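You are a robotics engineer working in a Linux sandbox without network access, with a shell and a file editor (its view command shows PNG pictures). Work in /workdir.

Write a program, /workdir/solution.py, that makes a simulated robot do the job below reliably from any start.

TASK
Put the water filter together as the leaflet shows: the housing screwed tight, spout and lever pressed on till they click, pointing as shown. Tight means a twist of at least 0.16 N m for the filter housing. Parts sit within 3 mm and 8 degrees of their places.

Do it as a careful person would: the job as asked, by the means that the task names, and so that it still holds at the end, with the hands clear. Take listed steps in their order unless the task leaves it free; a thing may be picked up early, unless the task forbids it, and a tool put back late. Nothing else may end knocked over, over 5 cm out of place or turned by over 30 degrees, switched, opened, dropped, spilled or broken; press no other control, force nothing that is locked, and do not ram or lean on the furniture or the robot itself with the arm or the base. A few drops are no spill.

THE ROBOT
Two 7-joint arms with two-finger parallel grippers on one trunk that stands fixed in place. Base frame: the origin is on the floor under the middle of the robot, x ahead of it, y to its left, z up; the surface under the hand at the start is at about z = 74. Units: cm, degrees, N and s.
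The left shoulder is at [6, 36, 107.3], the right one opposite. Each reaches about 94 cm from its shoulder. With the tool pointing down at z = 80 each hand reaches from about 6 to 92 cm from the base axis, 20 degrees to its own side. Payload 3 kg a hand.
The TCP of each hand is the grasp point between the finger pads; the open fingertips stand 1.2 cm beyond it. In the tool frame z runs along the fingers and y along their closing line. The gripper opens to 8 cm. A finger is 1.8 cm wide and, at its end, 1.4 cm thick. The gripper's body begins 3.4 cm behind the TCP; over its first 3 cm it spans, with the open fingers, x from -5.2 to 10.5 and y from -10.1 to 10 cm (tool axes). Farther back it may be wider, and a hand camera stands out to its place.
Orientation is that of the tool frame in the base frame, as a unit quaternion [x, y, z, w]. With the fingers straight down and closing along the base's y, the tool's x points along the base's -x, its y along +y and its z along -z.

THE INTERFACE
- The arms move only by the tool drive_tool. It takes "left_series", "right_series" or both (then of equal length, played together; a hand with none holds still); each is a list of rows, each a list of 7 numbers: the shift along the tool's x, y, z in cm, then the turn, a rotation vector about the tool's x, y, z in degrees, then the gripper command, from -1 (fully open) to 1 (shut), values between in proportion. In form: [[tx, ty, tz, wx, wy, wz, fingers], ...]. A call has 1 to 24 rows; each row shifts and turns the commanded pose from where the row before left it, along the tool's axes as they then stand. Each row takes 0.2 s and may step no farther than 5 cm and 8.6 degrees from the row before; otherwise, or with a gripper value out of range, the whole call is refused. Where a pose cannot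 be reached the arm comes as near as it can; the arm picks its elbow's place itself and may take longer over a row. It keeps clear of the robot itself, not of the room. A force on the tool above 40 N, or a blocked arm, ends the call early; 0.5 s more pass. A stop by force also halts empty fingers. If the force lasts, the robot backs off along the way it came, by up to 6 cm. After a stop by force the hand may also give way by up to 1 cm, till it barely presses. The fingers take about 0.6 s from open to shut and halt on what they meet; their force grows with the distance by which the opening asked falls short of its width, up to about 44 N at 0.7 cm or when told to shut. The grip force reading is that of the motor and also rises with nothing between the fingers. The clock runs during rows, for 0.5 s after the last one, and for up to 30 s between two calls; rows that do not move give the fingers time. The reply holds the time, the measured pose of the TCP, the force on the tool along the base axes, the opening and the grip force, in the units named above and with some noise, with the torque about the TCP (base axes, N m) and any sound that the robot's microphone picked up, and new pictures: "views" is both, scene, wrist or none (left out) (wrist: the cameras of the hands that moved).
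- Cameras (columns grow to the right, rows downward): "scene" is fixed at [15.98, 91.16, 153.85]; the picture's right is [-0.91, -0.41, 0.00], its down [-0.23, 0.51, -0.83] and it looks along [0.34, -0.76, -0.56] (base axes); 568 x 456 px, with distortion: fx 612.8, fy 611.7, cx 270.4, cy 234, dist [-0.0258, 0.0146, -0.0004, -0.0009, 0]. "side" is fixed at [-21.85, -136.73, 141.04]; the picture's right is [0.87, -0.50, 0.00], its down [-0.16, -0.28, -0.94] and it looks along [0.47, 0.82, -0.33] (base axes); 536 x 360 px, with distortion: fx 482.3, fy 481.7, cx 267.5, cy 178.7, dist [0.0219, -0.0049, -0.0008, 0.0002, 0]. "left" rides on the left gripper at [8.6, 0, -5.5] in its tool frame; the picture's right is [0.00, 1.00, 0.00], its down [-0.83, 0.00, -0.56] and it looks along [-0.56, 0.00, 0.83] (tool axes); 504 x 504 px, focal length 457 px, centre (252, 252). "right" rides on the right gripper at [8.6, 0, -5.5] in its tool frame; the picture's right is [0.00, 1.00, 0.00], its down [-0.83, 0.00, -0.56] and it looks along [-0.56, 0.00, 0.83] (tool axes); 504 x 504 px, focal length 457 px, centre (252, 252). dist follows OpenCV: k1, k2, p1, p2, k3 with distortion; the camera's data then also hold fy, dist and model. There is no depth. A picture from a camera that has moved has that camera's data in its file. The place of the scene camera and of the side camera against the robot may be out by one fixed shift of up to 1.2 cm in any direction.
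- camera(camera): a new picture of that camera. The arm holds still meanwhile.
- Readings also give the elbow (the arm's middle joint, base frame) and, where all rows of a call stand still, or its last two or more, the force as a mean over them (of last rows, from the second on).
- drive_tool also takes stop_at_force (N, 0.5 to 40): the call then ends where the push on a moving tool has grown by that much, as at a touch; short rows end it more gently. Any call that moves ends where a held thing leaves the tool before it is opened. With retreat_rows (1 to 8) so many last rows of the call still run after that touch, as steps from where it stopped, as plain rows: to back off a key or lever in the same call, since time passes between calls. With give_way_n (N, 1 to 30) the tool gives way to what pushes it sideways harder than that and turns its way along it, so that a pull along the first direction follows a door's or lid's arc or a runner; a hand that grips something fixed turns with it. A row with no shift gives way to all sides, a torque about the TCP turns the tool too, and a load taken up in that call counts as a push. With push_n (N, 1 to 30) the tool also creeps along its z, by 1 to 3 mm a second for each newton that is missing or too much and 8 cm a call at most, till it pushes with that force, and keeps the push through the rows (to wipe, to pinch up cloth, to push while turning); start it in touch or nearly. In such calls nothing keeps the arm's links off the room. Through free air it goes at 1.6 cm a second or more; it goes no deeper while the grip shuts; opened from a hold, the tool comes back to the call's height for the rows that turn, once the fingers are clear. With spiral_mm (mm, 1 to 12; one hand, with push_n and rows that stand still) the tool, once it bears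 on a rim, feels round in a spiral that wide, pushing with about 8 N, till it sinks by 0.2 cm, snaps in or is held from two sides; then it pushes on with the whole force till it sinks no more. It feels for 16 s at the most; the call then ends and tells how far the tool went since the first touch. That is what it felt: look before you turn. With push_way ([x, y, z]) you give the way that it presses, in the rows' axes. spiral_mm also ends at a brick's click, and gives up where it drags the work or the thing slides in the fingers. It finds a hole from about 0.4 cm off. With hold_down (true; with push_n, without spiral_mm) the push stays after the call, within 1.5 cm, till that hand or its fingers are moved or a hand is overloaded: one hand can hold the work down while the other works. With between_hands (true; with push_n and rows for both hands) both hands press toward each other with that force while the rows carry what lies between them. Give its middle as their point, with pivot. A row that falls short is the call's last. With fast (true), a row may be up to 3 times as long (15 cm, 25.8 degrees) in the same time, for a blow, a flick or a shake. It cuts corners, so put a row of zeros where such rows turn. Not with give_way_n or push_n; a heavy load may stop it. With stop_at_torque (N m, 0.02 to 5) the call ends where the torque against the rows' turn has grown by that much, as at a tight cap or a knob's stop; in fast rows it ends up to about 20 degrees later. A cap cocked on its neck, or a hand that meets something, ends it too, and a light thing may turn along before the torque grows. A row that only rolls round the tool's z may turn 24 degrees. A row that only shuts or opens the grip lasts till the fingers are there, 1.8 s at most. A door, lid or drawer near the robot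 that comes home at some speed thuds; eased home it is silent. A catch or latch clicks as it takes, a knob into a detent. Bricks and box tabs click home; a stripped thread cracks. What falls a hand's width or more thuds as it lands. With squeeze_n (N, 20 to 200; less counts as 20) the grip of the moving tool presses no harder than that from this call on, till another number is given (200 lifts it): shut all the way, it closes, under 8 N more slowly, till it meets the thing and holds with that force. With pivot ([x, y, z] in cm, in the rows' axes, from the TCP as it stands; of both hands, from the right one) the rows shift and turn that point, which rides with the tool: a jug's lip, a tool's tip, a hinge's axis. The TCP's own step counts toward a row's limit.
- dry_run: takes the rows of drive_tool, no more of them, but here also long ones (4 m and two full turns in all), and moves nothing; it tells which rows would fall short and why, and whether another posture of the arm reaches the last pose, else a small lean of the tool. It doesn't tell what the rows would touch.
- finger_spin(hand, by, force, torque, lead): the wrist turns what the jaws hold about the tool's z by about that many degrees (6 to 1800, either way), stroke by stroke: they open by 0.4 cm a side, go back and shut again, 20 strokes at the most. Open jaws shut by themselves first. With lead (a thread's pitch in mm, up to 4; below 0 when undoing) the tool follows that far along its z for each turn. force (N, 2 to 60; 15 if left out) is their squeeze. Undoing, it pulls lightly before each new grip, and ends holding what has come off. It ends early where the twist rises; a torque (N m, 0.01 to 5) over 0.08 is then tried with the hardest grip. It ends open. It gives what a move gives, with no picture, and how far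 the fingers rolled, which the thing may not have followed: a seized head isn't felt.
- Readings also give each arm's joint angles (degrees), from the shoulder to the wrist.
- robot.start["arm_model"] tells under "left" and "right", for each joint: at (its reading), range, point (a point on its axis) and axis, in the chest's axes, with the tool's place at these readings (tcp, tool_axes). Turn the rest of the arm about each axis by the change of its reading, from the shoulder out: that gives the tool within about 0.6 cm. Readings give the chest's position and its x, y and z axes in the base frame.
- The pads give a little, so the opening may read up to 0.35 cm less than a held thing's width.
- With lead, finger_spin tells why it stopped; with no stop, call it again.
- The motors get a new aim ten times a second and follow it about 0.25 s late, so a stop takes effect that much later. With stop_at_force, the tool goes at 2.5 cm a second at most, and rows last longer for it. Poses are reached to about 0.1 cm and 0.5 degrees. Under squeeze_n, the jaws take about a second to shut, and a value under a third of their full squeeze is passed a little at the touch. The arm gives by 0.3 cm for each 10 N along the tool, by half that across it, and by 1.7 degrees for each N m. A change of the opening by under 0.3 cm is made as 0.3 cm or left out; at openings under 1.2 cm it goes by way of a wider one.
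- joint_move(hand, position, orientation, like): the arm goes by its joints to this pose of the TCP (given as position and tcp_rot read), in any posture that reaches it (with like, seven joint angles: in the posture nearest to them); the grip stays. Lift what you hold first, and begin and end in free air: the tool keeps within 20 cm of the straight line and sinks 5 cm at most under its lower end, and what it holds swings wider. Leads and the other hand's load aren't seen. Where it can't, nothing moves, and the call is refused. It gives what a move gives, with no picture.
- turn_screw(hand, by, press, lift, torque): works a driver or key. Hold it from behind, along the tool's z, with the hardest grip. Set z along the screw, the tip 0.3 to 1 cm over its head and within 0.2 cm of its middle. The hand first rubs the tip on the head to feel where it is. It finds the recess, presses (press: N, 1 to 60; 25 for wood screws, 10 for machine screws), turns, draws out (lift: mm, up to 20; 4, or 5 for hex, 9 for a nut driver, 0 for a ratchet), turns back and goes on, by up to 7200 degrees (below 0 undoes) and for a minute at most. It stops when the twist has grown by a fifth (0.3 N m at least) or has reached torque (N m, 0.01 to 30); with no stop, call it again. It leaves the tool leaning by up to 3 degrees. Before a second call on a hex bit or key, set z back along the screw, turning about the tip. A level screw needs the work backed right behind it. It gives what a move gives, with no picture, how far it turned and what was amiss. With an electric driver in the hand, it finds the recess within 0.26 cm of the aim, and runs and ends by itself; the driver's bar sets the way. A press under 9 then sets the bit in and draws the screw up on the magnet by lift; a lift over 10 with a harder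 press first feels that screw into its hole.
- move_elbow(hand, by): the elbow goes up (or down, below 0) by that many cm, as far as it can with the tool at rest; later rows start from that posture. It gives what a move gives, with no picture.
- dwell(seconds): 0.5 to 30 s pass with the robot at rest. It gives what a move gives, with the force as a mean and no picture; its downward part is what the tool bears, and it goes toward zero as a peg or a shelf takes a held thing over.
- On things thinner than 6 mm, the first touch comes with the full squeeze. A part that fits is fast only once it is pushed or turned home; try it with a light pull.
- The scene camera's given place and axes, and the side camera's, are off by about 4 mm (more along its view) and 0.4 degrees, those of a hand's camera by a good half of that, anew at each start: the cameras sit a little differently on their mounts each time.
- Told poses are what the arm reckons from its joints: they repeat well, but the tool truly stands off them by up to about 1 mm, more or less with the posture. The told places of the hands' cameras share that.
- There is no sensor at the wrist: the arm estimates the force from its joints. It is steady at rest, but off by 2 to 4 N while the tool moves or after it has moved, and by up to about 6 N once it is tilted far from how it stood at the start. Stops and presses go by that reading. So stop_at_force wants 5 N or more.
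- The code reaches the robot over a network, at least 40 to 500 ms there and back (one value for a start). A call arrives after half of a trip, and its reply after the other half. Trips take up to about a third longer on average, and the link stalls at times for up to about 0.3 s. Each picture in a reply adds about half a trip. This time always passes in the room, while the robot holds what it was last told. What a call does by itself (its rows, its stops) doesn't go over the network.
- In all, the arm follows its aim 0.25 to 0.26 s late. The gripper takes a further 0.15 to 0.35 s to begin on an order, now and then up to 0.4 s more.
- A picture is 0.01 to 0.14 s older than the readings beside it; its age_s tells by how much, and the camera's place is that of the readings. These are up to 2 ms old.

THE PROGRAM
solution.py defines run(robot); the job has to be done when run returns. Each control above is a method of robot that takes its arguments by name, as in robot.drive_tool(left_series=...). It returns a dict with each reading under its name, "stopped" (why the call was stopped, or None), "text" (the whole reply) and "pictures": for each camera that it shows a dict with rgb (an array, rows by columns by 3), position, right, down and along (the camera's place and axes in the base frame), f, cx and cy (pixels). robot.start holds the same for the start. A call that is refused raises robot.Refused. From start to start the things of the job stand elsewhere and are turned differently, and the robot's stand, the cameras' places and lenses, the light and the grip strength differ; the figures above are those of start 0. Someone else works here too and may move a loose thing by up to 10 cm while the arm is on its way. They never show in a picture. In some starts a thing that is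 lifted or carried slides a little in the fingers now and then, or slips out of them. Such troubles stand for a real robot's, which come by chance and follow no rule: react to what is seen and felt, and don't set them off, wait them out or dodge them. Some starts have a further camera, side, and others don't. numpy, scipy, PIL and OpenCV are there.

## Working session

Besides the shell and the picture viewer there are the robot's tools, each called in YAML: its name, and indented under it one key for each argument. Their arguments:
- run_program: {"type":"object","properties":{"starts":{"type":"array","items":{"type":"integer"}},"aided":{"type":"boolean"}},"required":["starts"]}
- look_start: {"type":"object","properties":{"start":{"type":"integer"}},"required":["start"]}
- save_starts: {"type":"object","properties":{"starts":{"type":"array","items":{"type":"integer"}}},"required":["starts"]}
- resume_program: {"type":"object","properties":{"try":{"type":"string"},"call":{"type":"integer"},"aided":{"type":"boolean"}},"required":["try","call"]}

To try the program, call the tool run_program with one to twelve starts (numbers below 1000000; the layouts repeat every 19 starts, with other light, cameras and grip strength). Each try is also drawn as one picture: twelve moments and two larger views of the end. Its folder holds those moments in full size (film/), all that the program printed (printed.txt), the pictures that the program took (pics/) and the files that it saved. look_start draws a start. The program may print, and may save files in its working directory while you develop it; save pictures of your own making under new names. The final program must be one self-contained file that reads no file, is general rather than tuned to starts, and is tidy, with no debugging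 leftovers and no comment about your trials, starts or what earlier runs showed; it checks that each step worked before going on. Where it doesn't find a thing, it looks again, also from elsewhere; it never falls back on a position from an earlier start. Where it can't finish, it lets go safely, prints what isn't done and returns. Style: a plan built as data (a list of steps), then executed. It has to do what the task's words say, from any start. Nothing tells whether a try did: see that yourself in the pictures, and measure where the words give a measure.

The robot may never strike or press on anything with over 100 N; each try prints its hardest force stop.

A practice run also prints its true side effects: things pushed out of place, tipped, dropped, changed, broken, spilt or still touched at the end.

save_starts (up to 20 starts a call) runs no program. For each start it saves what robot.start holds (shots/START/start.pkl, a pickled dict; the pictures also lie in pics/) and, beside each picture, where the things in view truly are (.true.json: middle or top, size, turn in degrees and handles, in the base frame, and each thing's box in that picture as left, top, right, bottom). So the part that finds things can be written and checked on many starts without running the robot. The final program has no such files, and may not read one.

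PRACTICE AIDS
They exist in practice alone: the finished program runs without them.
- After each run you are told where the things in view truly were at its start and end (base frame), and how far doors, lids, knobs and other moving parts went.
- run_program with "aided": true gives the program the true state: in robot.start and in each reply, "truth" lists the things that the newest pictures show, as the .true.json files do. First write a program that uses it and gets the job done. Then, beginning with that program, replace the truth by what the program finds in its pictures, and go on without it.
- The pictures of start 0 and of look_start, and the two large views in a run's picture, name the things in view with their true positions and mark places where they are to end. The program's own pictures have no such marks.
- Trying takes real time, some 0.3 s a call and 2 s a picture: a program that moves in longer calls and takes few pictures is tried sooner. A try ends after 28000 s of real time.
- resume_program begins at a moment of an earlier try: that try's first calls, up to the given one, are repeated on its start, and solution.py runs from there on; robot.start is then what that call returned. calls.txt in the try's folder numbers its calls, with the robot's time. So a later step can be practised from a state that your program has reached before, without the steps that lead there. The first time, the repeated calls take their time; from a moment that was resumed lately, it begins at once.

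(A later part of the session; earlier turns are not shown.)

run_program:
  starts: [165,166,167,168,169,170,171,172,173,174]

```text
start 165: the program ran to its end; ended at 514 s after 266 calls; force stops 0; side effects: none; picture: runs/058_start165/film.png
truly, at the start (base frame, cm): water filter base middle [55.9, 1.2, 76.9], turned 85.0 degrees; rubber seal middle [38.4, 20.8, 74.6], turned 89.0 degrees; carbon cartridge middle [47.4, 28.8, 77.6], turned -58.0 degrees; pleated sleeve middle [61.3, 22.0, 78.2], turned -64.0 degrees; cartridge stopper middle [50.1, 14.8, 75.3], turned -65.0 degrees; filter housing middle [64.1, -19.8, 77.6], turned -93.0 degrees; filter spout middle [35.2, -9.2, 81.1], turned -112.0 degrees; filter lever middle [45.3, 14.9, 74.9], turned 43.0 degrees; spout stand middle [36.9, -4.8, 75.3], turned -112.0 degrees; upper tier middle [57.5, -35.0, 75.6], turned -180.0 degrees; divider middle [41.5, -37.9, 77.0], turned -180.0 degrees; sesame brittle packet middle [48.5, 46.8, 75.3], turned -2.0 degrees; leaflet middle [82.4, 2.7, 87.3], turned -91.0 degrees; divider rack middle [41.5, -40.0, 75.1], turned -90.0 degrees; divider middle [41.5, -42.1, 77.0], turned -180.0 degrees; inner lid middle [57.5, -44.5, 74.9], turned -180.0 degrees
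truly, at the end (base frame, cm): water filter base middle [55.9, 1.2, 76.9], turned 85.0 degrees; rubber seal middle [56.5, -2.2, 77.2], turned 85.0 degrees; carbon cartridge middle [56.5, -2.2, 81.4], turned -61.0 degrees; pleated sleeve middle [56.5, -2.2, 80.8], turned -69.0 degrees; cartridge stopper middle [56.5, -2.3, 85.5], turned -68.0 degrees; filter housing middle [56.5, -2.2, 83.1], turned 153.0 degrees; filter spout middle [55.7, 8.9, 83.0], turned 84.0 degrees; filter lever middle [60.8, 5.3, 78.0], turned 85.0 degrees; divider middle [41.5, -42.1, 77.0], turned -180.0 degrees; divider middle [41.5, -37.9, 77.0], turned -180.0 degrees; omelette cup middle [42.5, -64.5, 76.1], turned -99.0 degrees; teal mailer right inner wall middle [43.5, 56.8, 74.1], turned to 0.0 degrees (shut 90.0, open 0.0); sesame brittle packet middle [48.5, 46.8, 75.3], turned -2.0 degrees; teal mailer right wall top middle [43.5, 59.8, 74.1], turned to 0.0 degrees (shut 90.0, open 0.0); divider rack middle [41.5, -40.0, 75.1], turned -90.0 degrees; teal mailer right front ear middle [35.6, 63.4, 74.1], turned to -0.0 degrees (shut 90.0, open 0.0)
truly, parts that move: teal mailer right inner wall turns from 90 (shut) to 0 (open) degrees: 0 at the start, 0 to 0 on the way, 0 at the end; teal mailer right wall top turns from 90 (shut) to 0 (open) degrees: 0 at the start, 0 to 0 on the way, 0 at the end; teal mailer right front ear turns from 90 (shut) to 0 (open) degrees: -0 at the start, -0 to -0 on the way, -0 at the end; teal mailer right outer wall turns from 90 (shut) to 0 (open) degrees: -0 at the start, -0 to -0 on the way, -0 at the end; teal mailer right back ear turns from 90 (shut) to 0 (open) degrees: 0 at the start, 0 to 0 on the way, 0 at the end; teal mailer front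 wall turns from 90 (shut) to 0 (open) degrees: 0 at the start, 0 to 0 on the way, 0 at the end
Setback while trying to put the stopper on: the fingers closed to 0.0 cm, not on the stopper

start 166: the program ran to its end; ended at 565 s after 286 calls; force stops 0; side effects: none; picture: runs/058_start166/film.png
truly, at the start (base frame, cm): water filter base middle [52.4, -8.3, 76.9], turned -97.0 degrees; rubber seal middle [36.7, -4.8, 74.6], turned -56.0 degrees; carbon cartridge middle [28.9, 13.9, 77.6], turned 35.0 degrees; pleated sleeve middle [41.7, 6.9, 78.2], turned -107.0 degrees; cartridge stopper middle [33.6, 3.6, 75.3], turned -24.0 degrees; filter housing middle [48.0, -30.1, 77.6], turned -88.0 degrees; filter spout middle [32.2, -32.6, 81.1], turned -105.0 degrees; filter lever middle [59.3, 4.9, 74.9], turned -46.0 degrees; leaflet middle [75.5, -5.3, 87.3], turned -83.0 degrees; upper tier middle [52.5, -50.0, 75.6], turned -180.0 degrees; sesame brittle packet middle [43.5, 31.8, 75.3], turned -2.0 degrees; spout stand middle [33.5, -28.1, 75.3], turned -105.0 degrees
truly, at the end (base frame, cm): water filter base middle [52.2, -8.1, 76.9], turned -97.0 degrees; rubber seal middle [51.8, -4.7, 77.2], turned -53.0 degrees; carbon cartridge middle [51.7, -4.7, 81.4], turned 32.0 degrees; pleated sleeve middle [51.7, -4.7, 80.8], turned -113.0 degrees; cartridge stopper middle [51.7, -4.7, 85.5], turned -32.0 degrees; filter housing middle [51.8, -4.7, 83.1], turned -155.0 degrees; filter spout middle [52.2, -15.8, 83.0], turned -98.0 degrees; filter lever middle [47.1, -12.0, 78.0], turned -98.0 degrees; divider middle [36.5, -52.9, 77.0], turned -180.0 degrees; divider middle [36.5, -57.1, 77.0], turned -180.0 degrees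; divider rack middle [36.5, -55.0, 75.1], turned -90.0 degrees; teal mailer right outer wall middle [38.5, 47.7, 74.1], turned to -0.0 degrees (shut 90.0, open 0.0); teal mailer middle [38.5, 59.0, 74.1], turned -90.0 degrees; teal mailer right wall top middle [38.5, 44.8, 74.1], turned to 0.0 degrees (shut 90.0, open 0.0); teal mailer right front ear middle [30.6, 48.4, 74.1], turned to -0.0 degrees (shut 90.0, open 0.0); teal mailer right back ear middle [46.4, 48.4, 74.1], turned to 0.0 degrees (shut 90.0, open 0.0)
truly, parts that move: teal mailer right outer wall turns from 90 (shut) to 0 (open) degrees: -0 at the start, -0 to -0 on the way, -0 at the end; teal mailer right wall top turns from 90 (shut) to 0 (open) degrees: 0 at the start, 0 to 0 on the way, 0 at the end; teal mailer right front ear turns from 90 (shut) to 0 (open) degrees: -0 at the start, -0 to -0 on the way, -0 at the end; teal mailer right back ear turns from 90 (shut) to 0 (open) degrees: 0 at the start, 0 to 0 on the way, 0 at the end; teal mailer right inner wall turns from 90 (shut) to 0 (open) degrees: 0 at the start, 0 to 0 on the way, 0 at the end; teal mailer front wall turns from 90 (shut) to 0 (open) degrees: 0 at the start, 0 to 0 on the way, 0 at the end; teal mailer back wall turns from 90 (shut) to 0 (open) degrees: -0 at the start, -0 to -0 on the way, -0 at the end
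Setback while trying to put the sleeve on: the sleeve is not where it was

start 167: the program ran to its end; ended at 453 s after 260 calls; force stops 0; side effects: none; picture: runs/058_start167/film.png
truly, at the start (base frame, cm): water filter base middle [63.6, -2.1, 76.9], turned 180.0 degrees; rubber seal middle [37.5, -8.7, 74.6], turned -179.0 degrees; carbon cartridge middle [55.1, 15.2, 77.6], turned -57.0 degrees; pleated sleeve middle [70.4, 21.3, 78.2], turned 84.0 degrees; cartridge stopper middle [48.3, -25.4, 75.3], turned 36.0 degrees; filter housing middle [41.2, 8.8, 77.6], turned 135.0 degrees; filter spout middle [48.9, -12.0, 81.1], turned -98.0 degrees; filter lever middle [56.5, 27.9, 74.9], turned 101.0 degrees; divider middle [46.5, -37.9, 77.0], turned -180.0 degrees; divider middle [46.5, -42.1, 77.0], turned -180.0 degrees; divider rack middle [46.5, -40.0, 75.1], turned -90.0 degrees; spout stand middle [49.6, -7.4, 75.3], turned -98.0 degrees; upper tier middle [62.5, -35.0, 75.6], turned -180.0 degrees; leaflet middle [89.0, 5.4, 87.3], turned -98.0 degrees; inner lid middle [62.5, -44.5, 74.9], turned -180.0 degrees; sesame brittle packet middle [53.5, 46.8, 75.3], turned -2.0 degrees
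truly, at the end (base frame, cm): water filter base middle [63.7, -1.9, 76.9], turned 178.0 degrees; rubber seal middle [67.1, -1.1, 77.2], turned 177.0 degrees; carbon cartridge middle [67.1, -1.2, 81.4], turned -61.0 degrees; pleated sleeve middle [67.1, -1.2, 80.8], turned 79.0 degrees; cartridge stopper middle [67.1, -1.2, 85.5], turned 34.0 degrees; filter housing middle [67.1, -1.1, 83.1], turned 178.0 degrees; filter spout middle [56.0, -2.7, 83.0], turned 179.0 degrees; filter lever middle [59.4, 2.8, 78.0], turned 178.0 degrees; divider middle [46.5, -42.1, 77.0], turned -180.0 degrees; divider middle [46.5, -37.9, 77.0], turned -180.0 degrees; omelette cup middle [47.5, -64.5, 76.1], turned -99.0 degrees; teal mailer right inner wall middle [48.5, 56.9, 74.1], turned to 0.0 degrees (shut 90.0, open 0.0); teal mailer right front ear middle [40.6, 63.4, 74.1], turned to -0.0 degrees (shut 90.0, open 0.0); teal mailer right wall top middle [48.5, 59.8, 74.1], turned to 0.0 degrees (shut 90.0, open 0.0); divider rack middle [46.5, -40.0, 75.1], turned -90.0 degrees; sesame brittle packet middle [53.5, 46.8, 75.3], turned -2.0 degrees
truly, parts that move: teal mailer right inner wall turns from 90 (shut) to 0 (open) degrees: 0 at the start, 0 to 0 on the way, 0 at the end; teal mailer right front ear turns from 90 (shut) to 0 (open) degrees: -0 at the start, -0 to -0 on the way, -0 at the end; teal mailer right wall top turns from 90 (shut) to 0 (open) degrees: 0 at the start, 0 to 0 on the way, 0 at the end; teal mailer right outer wall turns from 90 (shut) to 0 (open) degrees: -0 at the start, -0 to -0 on the way, -0 at the end; teal mailer right back ear turns from 90 (shut) to 0 (open) degrees: 0 at the start, 0 to 0 on the way, 0 at the end; teal mailer front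 wall turns from 90 (shut) to 0 (open) degrees: 0 at the start, 0 to 0 on the way, 0 at the end
Setback while trying to put the sleeve on: the sleeve is not where it was

start 168: the program ran to its end; ended at 459 s after 261 calls; force stops 0; side effects: none; picture: runs/058_start168/film.png
truly, at the start (base frame, cm): water filter base middle [58.6, 7.8, 76.9], turned 99.0 degrees; rubber seal middle [39.3, 17.1, 74.6], turned 63.0 degrees; carbon cartridge middle [71.6, 21.0, 77.6], turned 105.0 degrees; pleated sleeve middle [60.0, 30.4, 78.2], turned 120.0 degrees; cartridge stopper middle [39.8, -5.8, 75.3], turned -121.0 degrees; filter housing middle [67.8, -10.6, 77.6], turned 168.0 degrees; filter spout middle [54.3, -17.6, 81.1], turned -82.0 degrees; filter lever middle [45.8, 18.4, 74.9], turned 94.0 degrees; spout stand middle [53.6, -13.0, 75.3], turned -82.0 degrees; upper tier middle [62.5, -35.0, 75.6], turned -180.0 degrees; divider middle [46.5, -37.9, 77.0], turned -180.0 degrees; sesame brittle packet middle [53.5, 46.8, 75.3], turned -2.0 degrees; divider middle [46.5, -42.1, 77.0], turned -180.0 degrees; divider rack middle [46.5, -40.0, 75.1], turned -90.0 degrees; inner lid middle [62.5, -44.5, 74.9], turned -180.0 degrees; leaflet middle [87.5, 10.1, 87.3], turned -92.0 degrees
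truly, at the end (base frame, cm): water filter base middle [59.0, 8.1, 76.9], turned 95.0 degrees; rubber seal middle [60.3, 4.8, 77.2], turned 51.0 degrees; carbon cartridge middle [60.3, 4.9, 81.4], turned 94.0 degrees; pleated sleeve middle [60.3, 4.9, 80.8], turned 111.0 degrees; cartridge stopper middle [60.3, 4.9, 85.5], turned -116.0 degrees; filter housing middle [60.2, 4.9, 83.1], turned 117.0 degrees; filter spout middle [57.5, 15.6, 83.0], turned 95.0 degrees; filter lever middle [63.2, 12.9, 78.0], turned 94.0 degrees; divider middle [46.5, -42.1, 77.0], turned -180.0 degrees; divider middle [46.5, -37.9, 77.0], turned -180.0 degrees; omelette cup middle [47.5, -64.5, 76.1], turned -99.0 degrees; teal mailer right inner wall middle [48.5, 56.9, 74.1], turned to 0.0 degrees (shut 90.0, open 0.0); teal mailer right front ear middle [40.6, 63.4, 74.1], turned to -0.0 degrees (shut 90.0, open 0.0); teal mailer right wall top middle [48.5, 59.8, 74.1], turned to 0.0 degrees (shut 90.0, open 0.0); divider rack middle [46.5, -40.0, 75.1], turned -90.0 degrees; sesame brittle packet middle [53.5, 46.8, 75.3], turned -2.0 degrees
truly, parts that move: teal mailer right inner wall turns from 90 (shut) to 0 (open) degrees: 0 at the start, 0 to 0 on the way, 0 at the end; teal mailer right front ear turns from 90 (shut) to 0 (open) degrees: -0 at the start, -0 to -0 on the way, -0 at the end; teal mailer right wall top turns from 90 (shut) to 0 (open) degrees: 0 at the start, 0 to 0 on the way, 0 at the end; teal mailer right outer wall turns from 90 (shut) to 0 (open) degrees: -0 at the start, -0 to -0 on the way, -0 at the end; teal mailer right back ear turns from 90 (shut) to 0 (open) degrees: 0 at the start, 0 to 0 on the way, 0 at the end; teal mailer front wall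 turns from 90 (shut) to 0 (open) degrees: 0 at the start, 0 to 0 on the way, 0 at the end
Setback while trying to screw the housing tight: the housing binds before it is down

start 169: the program ran to its end; ended at 565 s after 303 calls; force stops 0; side effects: none; picture: runs/058_start169/film.png
truly, at the start (base frame, cm): water filter base middle [58.7, -12.6, 76.9], turned -63.0 degrees; rubber seal middle [46.6, 11.0, 74.6], turned -167.0 degrees; carbon cartridge middle [41.5, -13.0, 77.6], turned 52.0 degrees; pleated sleeve middle [51.8, 4.4, 78.2], turned -52.0 degrees; cartridge stopper middle [42.4, -0.6, 75.3], turned 53.0 degrees; filter housing middle [54.7, -37.7, 77.6], turned -17.0 degrees; filter spout middle [40.8, -29.2, 81.1], turned -81.0 degrees; filter lever middle [40.4, 11.2, 74.9], turned 164.0 degrees; divider middle [41.5, -52.9, 77.0], turned -180.0 degrees; spout stand middle [40.0, -24.6, 75.3], turned -81.0 degrees; upper tier middle [57.5, -50.0, 75.6], turned -180.0 degrees; divider middle [41.5, -57.1, 77.0], turned -180.0 degrees; divider rack middle [41.5, -55.0, 75.1], turned -90.0 degrees; leaflet middle [80.1, -4.6, 87.3], turned -90.0 degrees; inner lid middle [57.5, -59.5, 74.9], turned -180.0 degrees
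truly, at the end (base frame, cm): water filter base middle [58.6, -12.6, 76.9], turned -62.0 degrees; rubber seal middle [56.2, -10.1, 77.2], turned -163.0 degrees; carbon cartridge middle [56.3, -10.1, 81.4], turned 48.0 degrees; pleated sleeve middle [56.3, -10.1, 80.8], turned -76.0 degrees; cartridge stopper middle [56.3, -10.1, 85.5], turned 51.0 degrees; filter housing middle [56.2, -10.1, 83.1], turned -166.0 degrees; filter spout middle [62.9, -18.9, 83.0], turned -62.0 degrees; filter lever middle [56.6, -18.7, 78.0], turned -61.0 degrees; divider middle [41.5, -52.9, 77.0], turned -180.0 degrees; divider middle [41.5, -57.1, 77.0], turned -180.0 degrees; divider rack middle [41.5, -55.0, 75.1], turned -90.0 degrees; teal mailer right front ear middle [35.6, 48.4, 74.1], turned to -0.0 degrees (shut 90.0, open 0.0); teal mailer right outer wall middle [43.5, 47.7, 74.1], turned to -0.0 degrees (shut 90.0, open 0.0); teal mailer front wall middle [35.5, 59.0, 74.1], turned to 0.0 degrees (shut 90.0, open 0.0); teal mailer middle [43.5, 59.0, 74.1], turned -90.0 degrees; teal mailer right wall top middle [43.5, 44.8, 74.1], turned to 0.0 degrees (shut 90.0, open 0.0)
truly, parts that move: teal mailer right front ear turns from 90 (shut) to 0 (open) degrees: -0 at the start, -0 to -0 on the way, -0 at the end; teal mailer right outer wall turns from 90 (shut) to 0 (open) degrees: -0 at the start, -0 to -0 on the way, -0 at the end; teal mailer front wall turns from 90 (shut) to 0 (open) degrees: 0 at the start, 0 to 0 on the way, 0 at the end; teal mailer right wall top turns from 90 (shut) to 0 (open) degrees: 0 at the start, 0 to 0 on the way, 0 at the end; teal mailer right inner wall turns from 90 (shut) to 0 (open) degrees: 0 at the start, 0 to 0 on the way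, 0 at the end; teal mailer right back ear turns from 90 (shut) to 0 (open) degrees: 0 at the start, 0 to 0 on the way, 0 at the end; teal mailer back wall turns from 90 (shut) to 0 (open) degrees: -0 at the start, -0 to -0 on the way, -0 at the end
Setback while trying to put the seal on: the fingers closed to 2.2 cm, not on the seal
Setback while trying to put the sleeve on: a part slipped out of the right hand

start 170: the program ran to its end; ended at 536 s after 262 calls; force stops 0; side effects: none; picture: runs/058_start170/film.png
truly, at the start (base frame, cm): water filter base middle [59.2, -7.9, 76.9], turned 12.0 degrees; rubber seal middle [55.6, 26.1, 74.6], turned -92.0 degrees; carbon cartridge middle [61.5, 18.1, 77.6], turned -106.0 degrees; pleated sleeve middle [49.9, 17.6, 78.2], turned 5.0 degrees; cartridge stopper middle [42.3, 18.0, 75.3], turned 87.0 degrees; filter housing middle [40.3, 8.6, 77.6], turned -7.0 degrees; filter spout middle [41.1, -25.6, 81.1], turned -73.0 degrees; filter lever middle [57.0, 6.5, 74.9], turned 175.0 degrees; upper tier middle [57.5, -40.0, 75.6], turned -180.0 degrees; spout stand middle [39.7, -21.1, 75.3], turned -73.0 degrees; divider middle [41.5, -42.9, 77.0], turned -180.0 degrees; inner lid middle [57.5, -49.5, 74.9], turned -180.0 degrees; divider middle [41.5, -47.1, 77.0], turned -180.0 degrees; divider rack middle [41.5, -45.0, 75.1], turned -90.0 degrees; leaflet middle [84.1, 7.7, 87.3], turned -92.0 degrees; sesame brittle packet middle [48.5, 41.8, 75.3], turned -2.0 degrees
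truly, at the end (base frame, cm): water filter base middle [59.3, -7.9, 76.9], turned 12.0 degrees; rubber seal middle [56.2, -9.5, 77.2], turned -96.0 degrees; carbon cartridge middle [56.2, -9.5, 81.4], turned -108.0 degrees; pleated sleeve middle [56.2, -9.4, 80.8], turned 3.0 degrees; cartridge stopper middle [56.1, -9.4, 85.5], turned 85.0 degrees; filter housing middle [56.2, -9.5, 83.1], turned 149.0 degrees; filter spout middle [66.6, -5.5, 83.0], turned 11.0 degrees; filter lever middle [64.6, -11.5, 78.0], turned 12.0 degrees; divider middle [41.5, -47.1, 77.0], turned -180.0 degrees; divider middle [41.5, -42.9, 77.0], turned -180.0 degrees; divider rack middle [41.5, -45.0, 75.1], turned -90.0 degrees; teal mailer right inner wall middle [43.5, 51.8, 74.1], turned to 0.0 degrees (shut 90.0, open 0.0); teal mailer right front ear middle [35.6, 58.4, 74.1], turned to -0.0 degrees (shut 90.0, open 0.0); teal mailer right outer wall middle [43.5, 57.7, 74.1], turned to -0.0 degrees (shut 90.0, open 0.0); sesame brittle packet middle [48.5, 41.8, 75.3], turned -2.0 degrees; omelette cup middle [42.5, -69.5, 76.1], turned -99.0 degrees
truly, parts that move: teal mailer right inner wall turns from 90 (shut) to 0 (open) degrees: 0 at the start, 0 to 0 on the way, 0 at the end; teal mailer right front ear turns from 90 (shut) to 0 (open) degrees: -0 at the start, -0 to -0 on the way, -0 at the end; teal mailer right outer wall turns from 90 (shut) to 0 (open) degrees: -0 at the start, -0 to -0 on the way, -0 at the end; teal mailer right back ear turns from 90 (shut) to 0 (open) degrees: 0 at the start, 0 to 0 on the way, 0 at the end; teal mailer front wall turns from 90 (shut) to 0 (open) degrees: 0 at the start, 0 to 0 on the way, 0 at the end; teal mailer back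 wall turns from 90 (shut) to 0 (open) degrees: -0 at the start, -0 to -0 on the way, -0 at the end; teal mailer right lid wing turns from 90 (shut) to 0 (open) degrees: 0 at the start, 0 to 0 on the way, 0 at the end

start 171: the program ran to its end; ended at 552 s after 311 calls; force stops 0; side effects: none; picture: runs/058_start171/film.png
truly, at the start (base frame, cm): water filter base middle [65.0, -3.1, 76.9], turned -177.0 degrees; rubber seal middle [57.9, -19.3, 74.6], turned 9.0 degrees; carbon cartridge middle [52.9, 12.5, 77.6], turned 59.0 degrees; pleated sleeve middle [53.6, 21.8, 78.2], turned 71.0 degrees; cartridge stopper middle [40.0, -17.4, 75.3], turned -10.0 degrees; filter housing middle [69.0, -21.7, 77.6], turned 28.0 degrees; filter spout middle [50.9, -25.1, 81.1], turned -60.0 degrees; filter lever middle [48.4, -2.5, 74.9], turned -171.0 degrees; spout stand middle [48.6, -21.0, 75.3], turned -60.0 degrees; leaflet middle [88.7, -6.1, 87.3], turned -97.0 degrees; upper tier middle [62.5, -45.0, 75.6], turned -180.0 degrees; divider middle [46.5, -47.9, 77.0], turned -180.0 degrees; sesame brittle packet middle [53.5, 36.8, 75.3], turned -2.0 degrees; divider middle [46.5, -52.1, 77.0], turned -180.0 degrees; divider rack middle [46.5, -50.0, 75.1], turned -90.0 degrees; inner lid middle [62.5, -54.5, 74.9], turned -180.0 degrees
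truly, at the end (base frame, cm): water filter base middle [65.0, -3.0, 76.9], turned -178.0 degrees; rubber seal middle [68.3, -2.0, 77.2], turned -30.0 degrees; carbon cartridge middle [68.3, -2.0, 81.4], turned 60.0 degrees; pleated sleeve middle [68.3, -2.0, 80.8], turned 73.0 degrees; cartridge stopper middle [68.3, -2.0, 85.5], turned -12.0 degrees; filter housing middle [68.3, -2.0, 83.1], turned 167.0 degrees; filter spout middle [57.4, -4.2, 83.0], turned -178.0 degrees; filter lever middle [60.4, 1.4, 78.0], turned -178.0 degrees; divider middle [46.5, -52.1, 77.0], turned -180.0 degrees; divider middle [46.5, -47.9, 77.0], turned -180.0 degrees; teal mailer right front ear middle [40.6, 53.4, 74.1], turned to -0.0 degrees (shut 90.0, open 0.0); divider rack middle [46.5, -50.0, 75.1], turned -90.0 degrees; teal mailer right outer wall middle [48.5, 52.7, 74.1], turned to -0.0 degrees (shut 90.0, open 0.0); teal mailer right wall top middle [48.5, 49.8, 74.1], turned to 0.0 degrees (shut 90.0, open 0.0); teal mailer right inner wall middle [48.5, 46.8, 74.1], turned to 0.0 degrees (shut 90.0, open 0.0); teal mailer front wall middle [40.5, 64.0, 74.1], turned to 0.0 degrees (shut 90.0, open 0.0)
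truly, parts that move: teal mailer right front ear turns from 90 (shut) to 0 (open) degrees: -0 at the start, -0 to -0 on the way, -0 at the end; teal mailer right outer wall turns from 90 (shut) to 0 (open) degrees: -0 at the start, -0 to -0 on the way, -0 at the end; teal mailer right wall top turns from 90 (shut) to 0 (open) degrees: 0 at the start, 0 to 0 on the way, 0 at the end; teal mailer right inner wall turns from 90 (shut) to 0 (open) degrees: 0 at the start, 0 to 0 on the way, 0 at the end; teal mailer front wall turns from 90 (shut) to 0 (open) degrees: 0 at the start, 0 to 0 on the way, 0 at the end; teal mailer right back ear turns from 90 (shut) to 0 (open) degrees: 0 at the start, 0 to 0 on the way, 0 at the end; teal mailer right lid wing turns from 90 (shut) to 0 (open) degrees: 0 at the start, 0 to 0 on the way, 0 at the end
Setback while trying to put the stopper on: the fingers closed to 0.0 cm, not on the stopper
Setback while trying to put the housing on: a part slipped out of the right hand

start 172: the program ran to its end; ended at 529 s after 307 calls; force stops 0; side effects: none; picture: runs/058_start172/film.png
truly, at the start (base frame, cm): water filter base middle [53.6, 5.0, 76.9], turned -115.0 degrees; rubber seal middle [37.3, 25.8, 74.6], turned -2.0 degrees; carbon cartridge middle [28.8, 12.5, 77.6], turned 120.0 degrees; pleated sleeve middle [55.8, 27.7, 78.2], turned -58.0 degrees; cartridge stopper middle [51.5, -22.8, 75.3], turned 180.0 degrees; filter housing middle [32.8, -0.1, 77.6], turned 42.0 degrees; filter spout middle [37.2, -26.2, 81.1], turned -89.0 degrees; filter lever middle [38.1, 19.0, 74.9], turned 124.0 degrees; leaflet middle [76.7, -8.3, 87.3], turned -88.0 degrees; upper tier middle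 [52.5, -40.0, 75.6], turned -180.0 degrees; inner lid middle [52.5, -49.5, 74.9], turned -180.0 degrees; spout stand middle [37.1, -21.5, 75.3], turned -89.0 degrees; sesame brittle packet middle [43.5, 41.8, 75.3], turned -2.0 degrees; divider middle [36.5, -42.9, 77.0], turned -180.0 degrees; divider middle [36.5, -47.1, 77.0], turned -180.0 degrees; divider rack middle [36.5, -45.0, 75.1], turned -90.0 degrees
truly, at the end (base frame, cm): water filter base middle [53.1, 5.2, 76.9], turned -117.0 degrees; rubber seal middle [53.8, 8.6, 77.2], turned -15.0 degrees; carbon cartridge middle [53.8, 8.5, 81.4], turned 124.0 degrees; pleated sleeve middle [53.9, 8.5, 80.8], turned -56.0 degrees; cartridge stopper middle [53.9, 8.5, 85.5], turned -174.0 degrees; filter housing middle [53.8, 8.5, 83.1], turned 143.0 degrees; filter spout middle [50.3, -2.0, 83.0], turned -117.0 degrees; filter lever middle [46.9, 3.3, 78.0], turned -117.0 degrees; divider middle [36.5, -47.1, 77.0], turned -180.0 degrees; divider middle [36.5, -42.9, 77.0], turned -180.0 degrees; teal mailer right inner wall middle [38.5, 51.8, 74.1], turned to 0.0 degrees (shut 90.0, open 0.0); divider rack middle [36.5, -45.0, 75.1], turned -90.0 degrees; sesame brittle packet middle [43.5, 41.8, 75.3], turned -2.0 degrees; omelette cup middle [37.5, -69.5, 76.1], turned -99.0 degrees; inner lid middle [52.5, -49.5, 74.9], turned -180.0 degrees; rice tier middle [49.5, -65.0, 76.1], turned -90.0 degrees
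truly, parts that move: teal mailer right inner wall turns from 90 (shut) to 0 (open) degrees: 0 at the start, 0 to 0 on the way, 0 at the end
Setback while trying to put the housing on: a part slipped out of the right hand
Setback while trying to put the housing on: a part slipped out of the left hand
Setback while trying to press the lever on till it clicks: the fingers closed to 0.0 cm, not on the lever

start 173: the program ran to its end; ended at 512 s after 265 calls; force stops 0; side effects: none; picture: runs/058_start173/film.png
truly, at the start (base frame, cm): water filter base middle [69.7, 3.2, 76.9], turned -103.0 degrees; rubber seal middle [63.3, -12.3, 74.6], turned 93.0 degrees; carbon cartridge middle [43.8, 18.8, 77.6], turned 153.0 degrees; pleated sleeve middle [55.4, 17.8, 78.2], turned 6.0 degrees; cartridge stopper middle [62.0, -25.0, 75.3], turned 39.0 degrees; filter housing middle [50.8, -1.7, 77.6], turned 40.0 degrees; filter spout middle [49.3, -25.0, 81.1], turned -74.0 degrees; filter lever middle [56.4, 24.9, 74.9], turned 0.0 degrees; divider middle [51.5, -42.9, 77.0], turned -180.0 degrees; divider middle [51.5, -47.1, 77.0], turned -180.0 degrees; spout stand middle [48.0, -20.5, 75.3], turned -74.0 degrees; divider rack middle [51.5, -45.0, 75.1], turned -90.0 degrees; upper tier middle [67.5, -40.0, 75.6], turned -180.0 degrees; inner lid middle [67.5, -49.5, 74.9], turned -180.0 degrees; sesame brittle packet middle [58.5, 41.8, 75.3], turned -2.0 degrees
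truly, at the end (base frame, cm): water filter base middle [69.8, 3.3, 76.9], turned -103.0 degrees; rubber seal middle [69.6, 6.7, 77.2], turned 104.0 degrees; carbon cartridge middle [69.6, 6.7, 81.4], turned 151.0 degrees; pleated sleeve middle [69.6, 6.7, 80.8], turned 5.0 degrees; cartridge stopper middle [69.6, 6.7, 85.5], turned 42.0 degrees; filter housing middle [69.6, 6.7, 83.1], turned 172.0 degrees; filter spout middle [68.9, -4.4, 83.0], turned -104.0 degrees; filter lever middle [64.3, -0.1, 78.0], turned -103.0 degrees; divider middle [51.5, -47.1, 77.0], turned -180.0 degrees; divider middle [51.5, -42.9, 77.0], turned -180.0 degrees; teal mailer right front ear middle [45.6, 58.4, 74.1], turned to -0.0 degrees (shut 90.0, open 0.0); divider rack middle [51.5, -45.0, 75.1], turned -90.0 degrees; teal mailer right inner wall middle [53.5, 51.9, 74.1], turned to 0.0 degrees (shut 90.0, open 0.0); teal mailer right wall top middle [53.5, 54.8, 74.1], turned to 0.0 degrees (shut 90.0, open 0.0); teal mailer right outer wall middle [53.5, 57.8, 74.1], turned to -0.0 degrees (shut 90.0, open 0.0); omelette cup middle [52.5, -69.5, 76.1], turned -99.0 degrees
truly, parts that move: teal mailer right front ear turns from 90 (shut) to 0 (open) degrees: -0 at the start, -0 to -0 on the way, -0 at the end; teal mailer right inner wall turns from 90 (shut) to 0 (open) degrees: 0 at the start, 0 to 0 on the way, 0 at the end; teal mailer right wall top turns from 90 (shut) to 0 (open) degrees: 0 at the start, 0 to 0 on the way, 0 at the end; teal mailer right outer wall turns from 90 (shut) to 0 (open) degrees: -0 at the start, -0 to -0 on the way, -0 at the end
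Setback while trying to screw the housing tight: the housing binds before it is down

start 174: the program ran to its end; ended at 529 s after 251 calls; force stops 0; side effects: none; picture: runs/058_start174/film.png
truly, at the start (base frame, cm): water filter base middle [53.5, 11.3, 76.9], turned 80.0 degrees; rubber seal middle [35.9, -11.3, 74.6], turned 140.0 degrees; carbon cartridge middle [39.0, 16.3, 77.6], turned 84.0 degrees; pleated sleeve middle [48.5, 26.6, 78.2], turned -161.0 degrees; cartridge stopper middle [37.3, 1.6, 75.3], turned -55.0 degrees; filter housing middle [55.6, -12.8, 77.6], turned -127.0 degrees; filter spout middle [43.3, -11.4, 81.1], turned -86.0 degrees; filter lever middle [40.9, 33.9, 74.9], turned 42.0 degrees; spout stand middle [43.0, -6.7, 75.3], turned -86.0 degrees; upper tier middle [57.5, -30.0, 75.6], turned -180.0 degrees; sesame brittle packet middle [48.5, 51.8, 75.3], turned -2.0 degrees; divider middle [41.5, -32.9, 77.0], turned -180.0 degrees; divider middle [41.5, -37.1, 77.0], turned -180.0 degrees; leaflet middle [82.7, 7.0, 87.3], turned -93.0 degrees; divider rack middle [41.5, -35.0, 75.1], turned -90.0 degrees; inner lid middle [57.5, -39.5, 74.9], turned -180.0 degrees
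truly, at the end (base frame, cm): water filter base middle [53.4, 11.3, 76.9], turned 80.0 degrees; rubber seal middle [53.7, 7.9, 77.2], turned 147.0 degrees; carbon cartridge middle [53.7, 8.0, 81.4], turned 75.0 degrees; pleated sleeve middle [53.7, 8.0, 80.8], turned -156.0 degrees; cartridge stopper middle [53.7, 8.0, 85.5], turned -50.0 degrees; filter housing middle [53.7, 7.9, 83.1], turned -114.0 degrees; filter spout middle [53.9, 19.0, 83.0], turned 80.0 degrees; filter lever middle [58.7, 15.0, 78.0], turned 79.0 degrees; omelette cup middle [42.5, -59.5, 76.1], turned -99.0 degrees; sesame brittle packet middle [48.5, 51.8, 75.3], turned -2.0 degrees; divider middle [41.5, -37.1, 77.0], turned -180.0 degrees; teal mailer right inner wall middle [43.5, 61.8, 74.1], turned to 0.0 degrees (shut 90.0, open 0.0); bean cup middle [42.0, -69.0, 76.1], turned -84.0 degrees; rice tier middle [54.5, -55.0, 76.1], turned -90.0 degrees; teal mailer right wall top middle [43.5, 64.8, 74.1], turned to 0.0 degrees (shut 90.0, open 0.0); divider middle [41.5, -32.9, 77.0], turned -180.0 degrees
truly, parts that move: teal mailer right inner wall turns from 90 (shut) to 0 (open) degrees: 0 at the start, 0 to 0 on the way, 0 at the end; teal mailer right wall top turns from 90 (shut) to 0 (open) degrees: 0 at the start, 0 to 0 on the way, 0 at the end; teal mailer right front ear turns from 90 (shut) to 0 (open) degrees: -0 at the start, -0 to -0 on the way, -0 at the end; teal mailer right outer wall turns from 90 (shut) to 0 (open) degrees: -0 at the start, -0 to -0 on the way, -0 at the end; teal mailer right back ear turns from 90 (shut) to 0 (open) degrees: 0 at the start, 0 to 0 on the way, 0 at the end; teal mailer front wall turns from 90 (shut) to 0 (open) degrees: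 0 at the start, 0 to 0 on the way, 0 at the end
```

View /workdir/runs/058_start172/film.png

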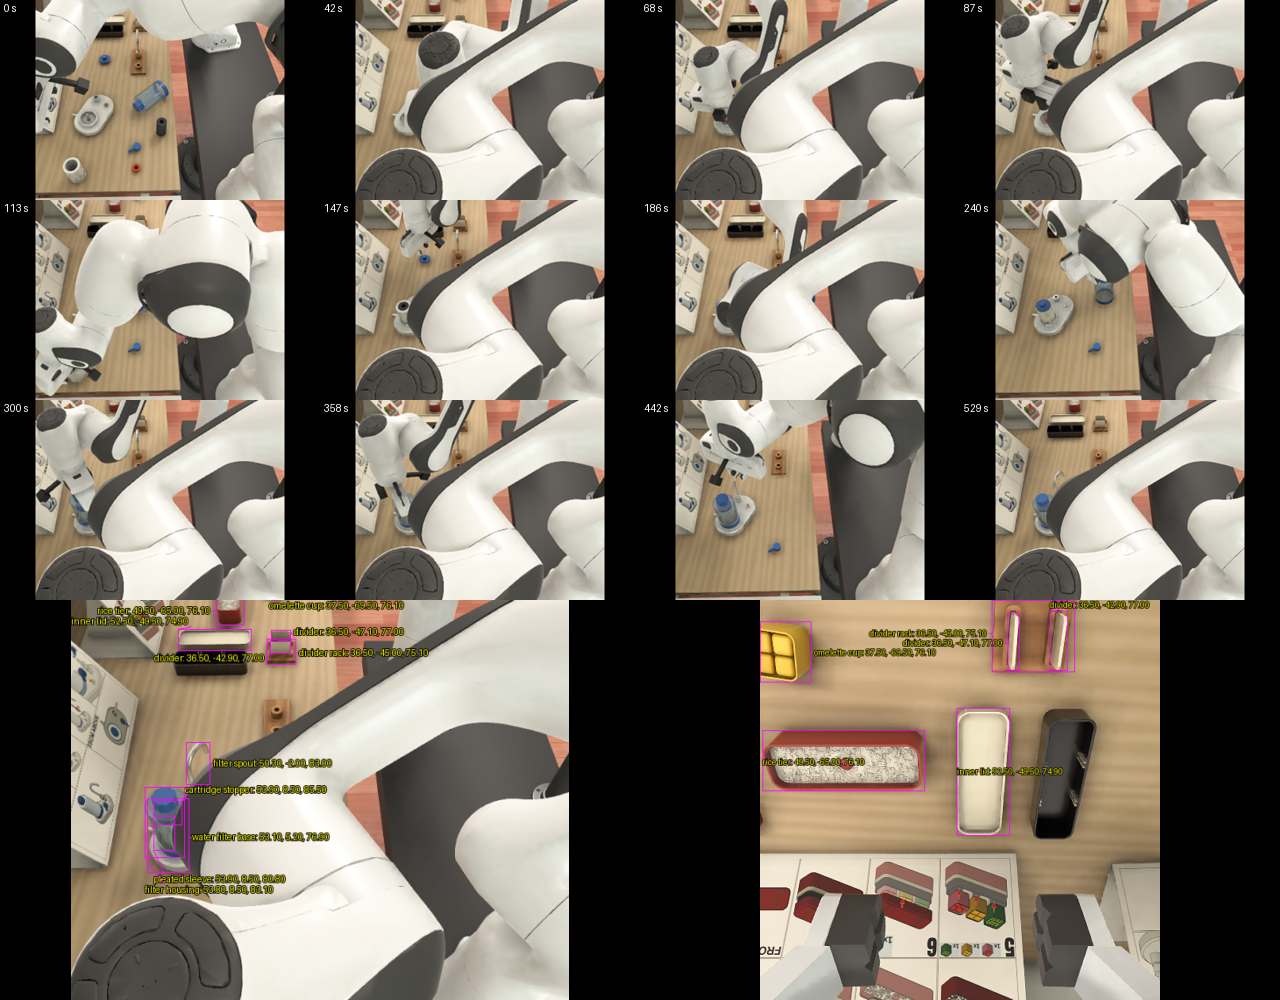

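```bash
cd /workdir; cp solution.py dev/final_058.py; ls runs/058_start172 runs/058_start172/film; grep -n -i "spin\|torque" runs/058_start172/calls.txt | head -20; sed -n 1,5p runs/058_start172/calls.txt
```

```text
runs/058_start172:
calls.txt
film
film.png
pics
printed.txt
solution.py

runs/058_start172/film:
00_0s.png
01_42s.png
02_68s.png
03_87s.png
04_113s.png
05_147s.png
06_186s.png
07_240s.png
08_300s.png
09_358s.png
10_442s.png
11_529s.png
1 0.8 s drive_tool
2 2.9 s joint_move
3 3.7 s drive_tool
4 5.3 s joint_move
5 5.4 s camera
```

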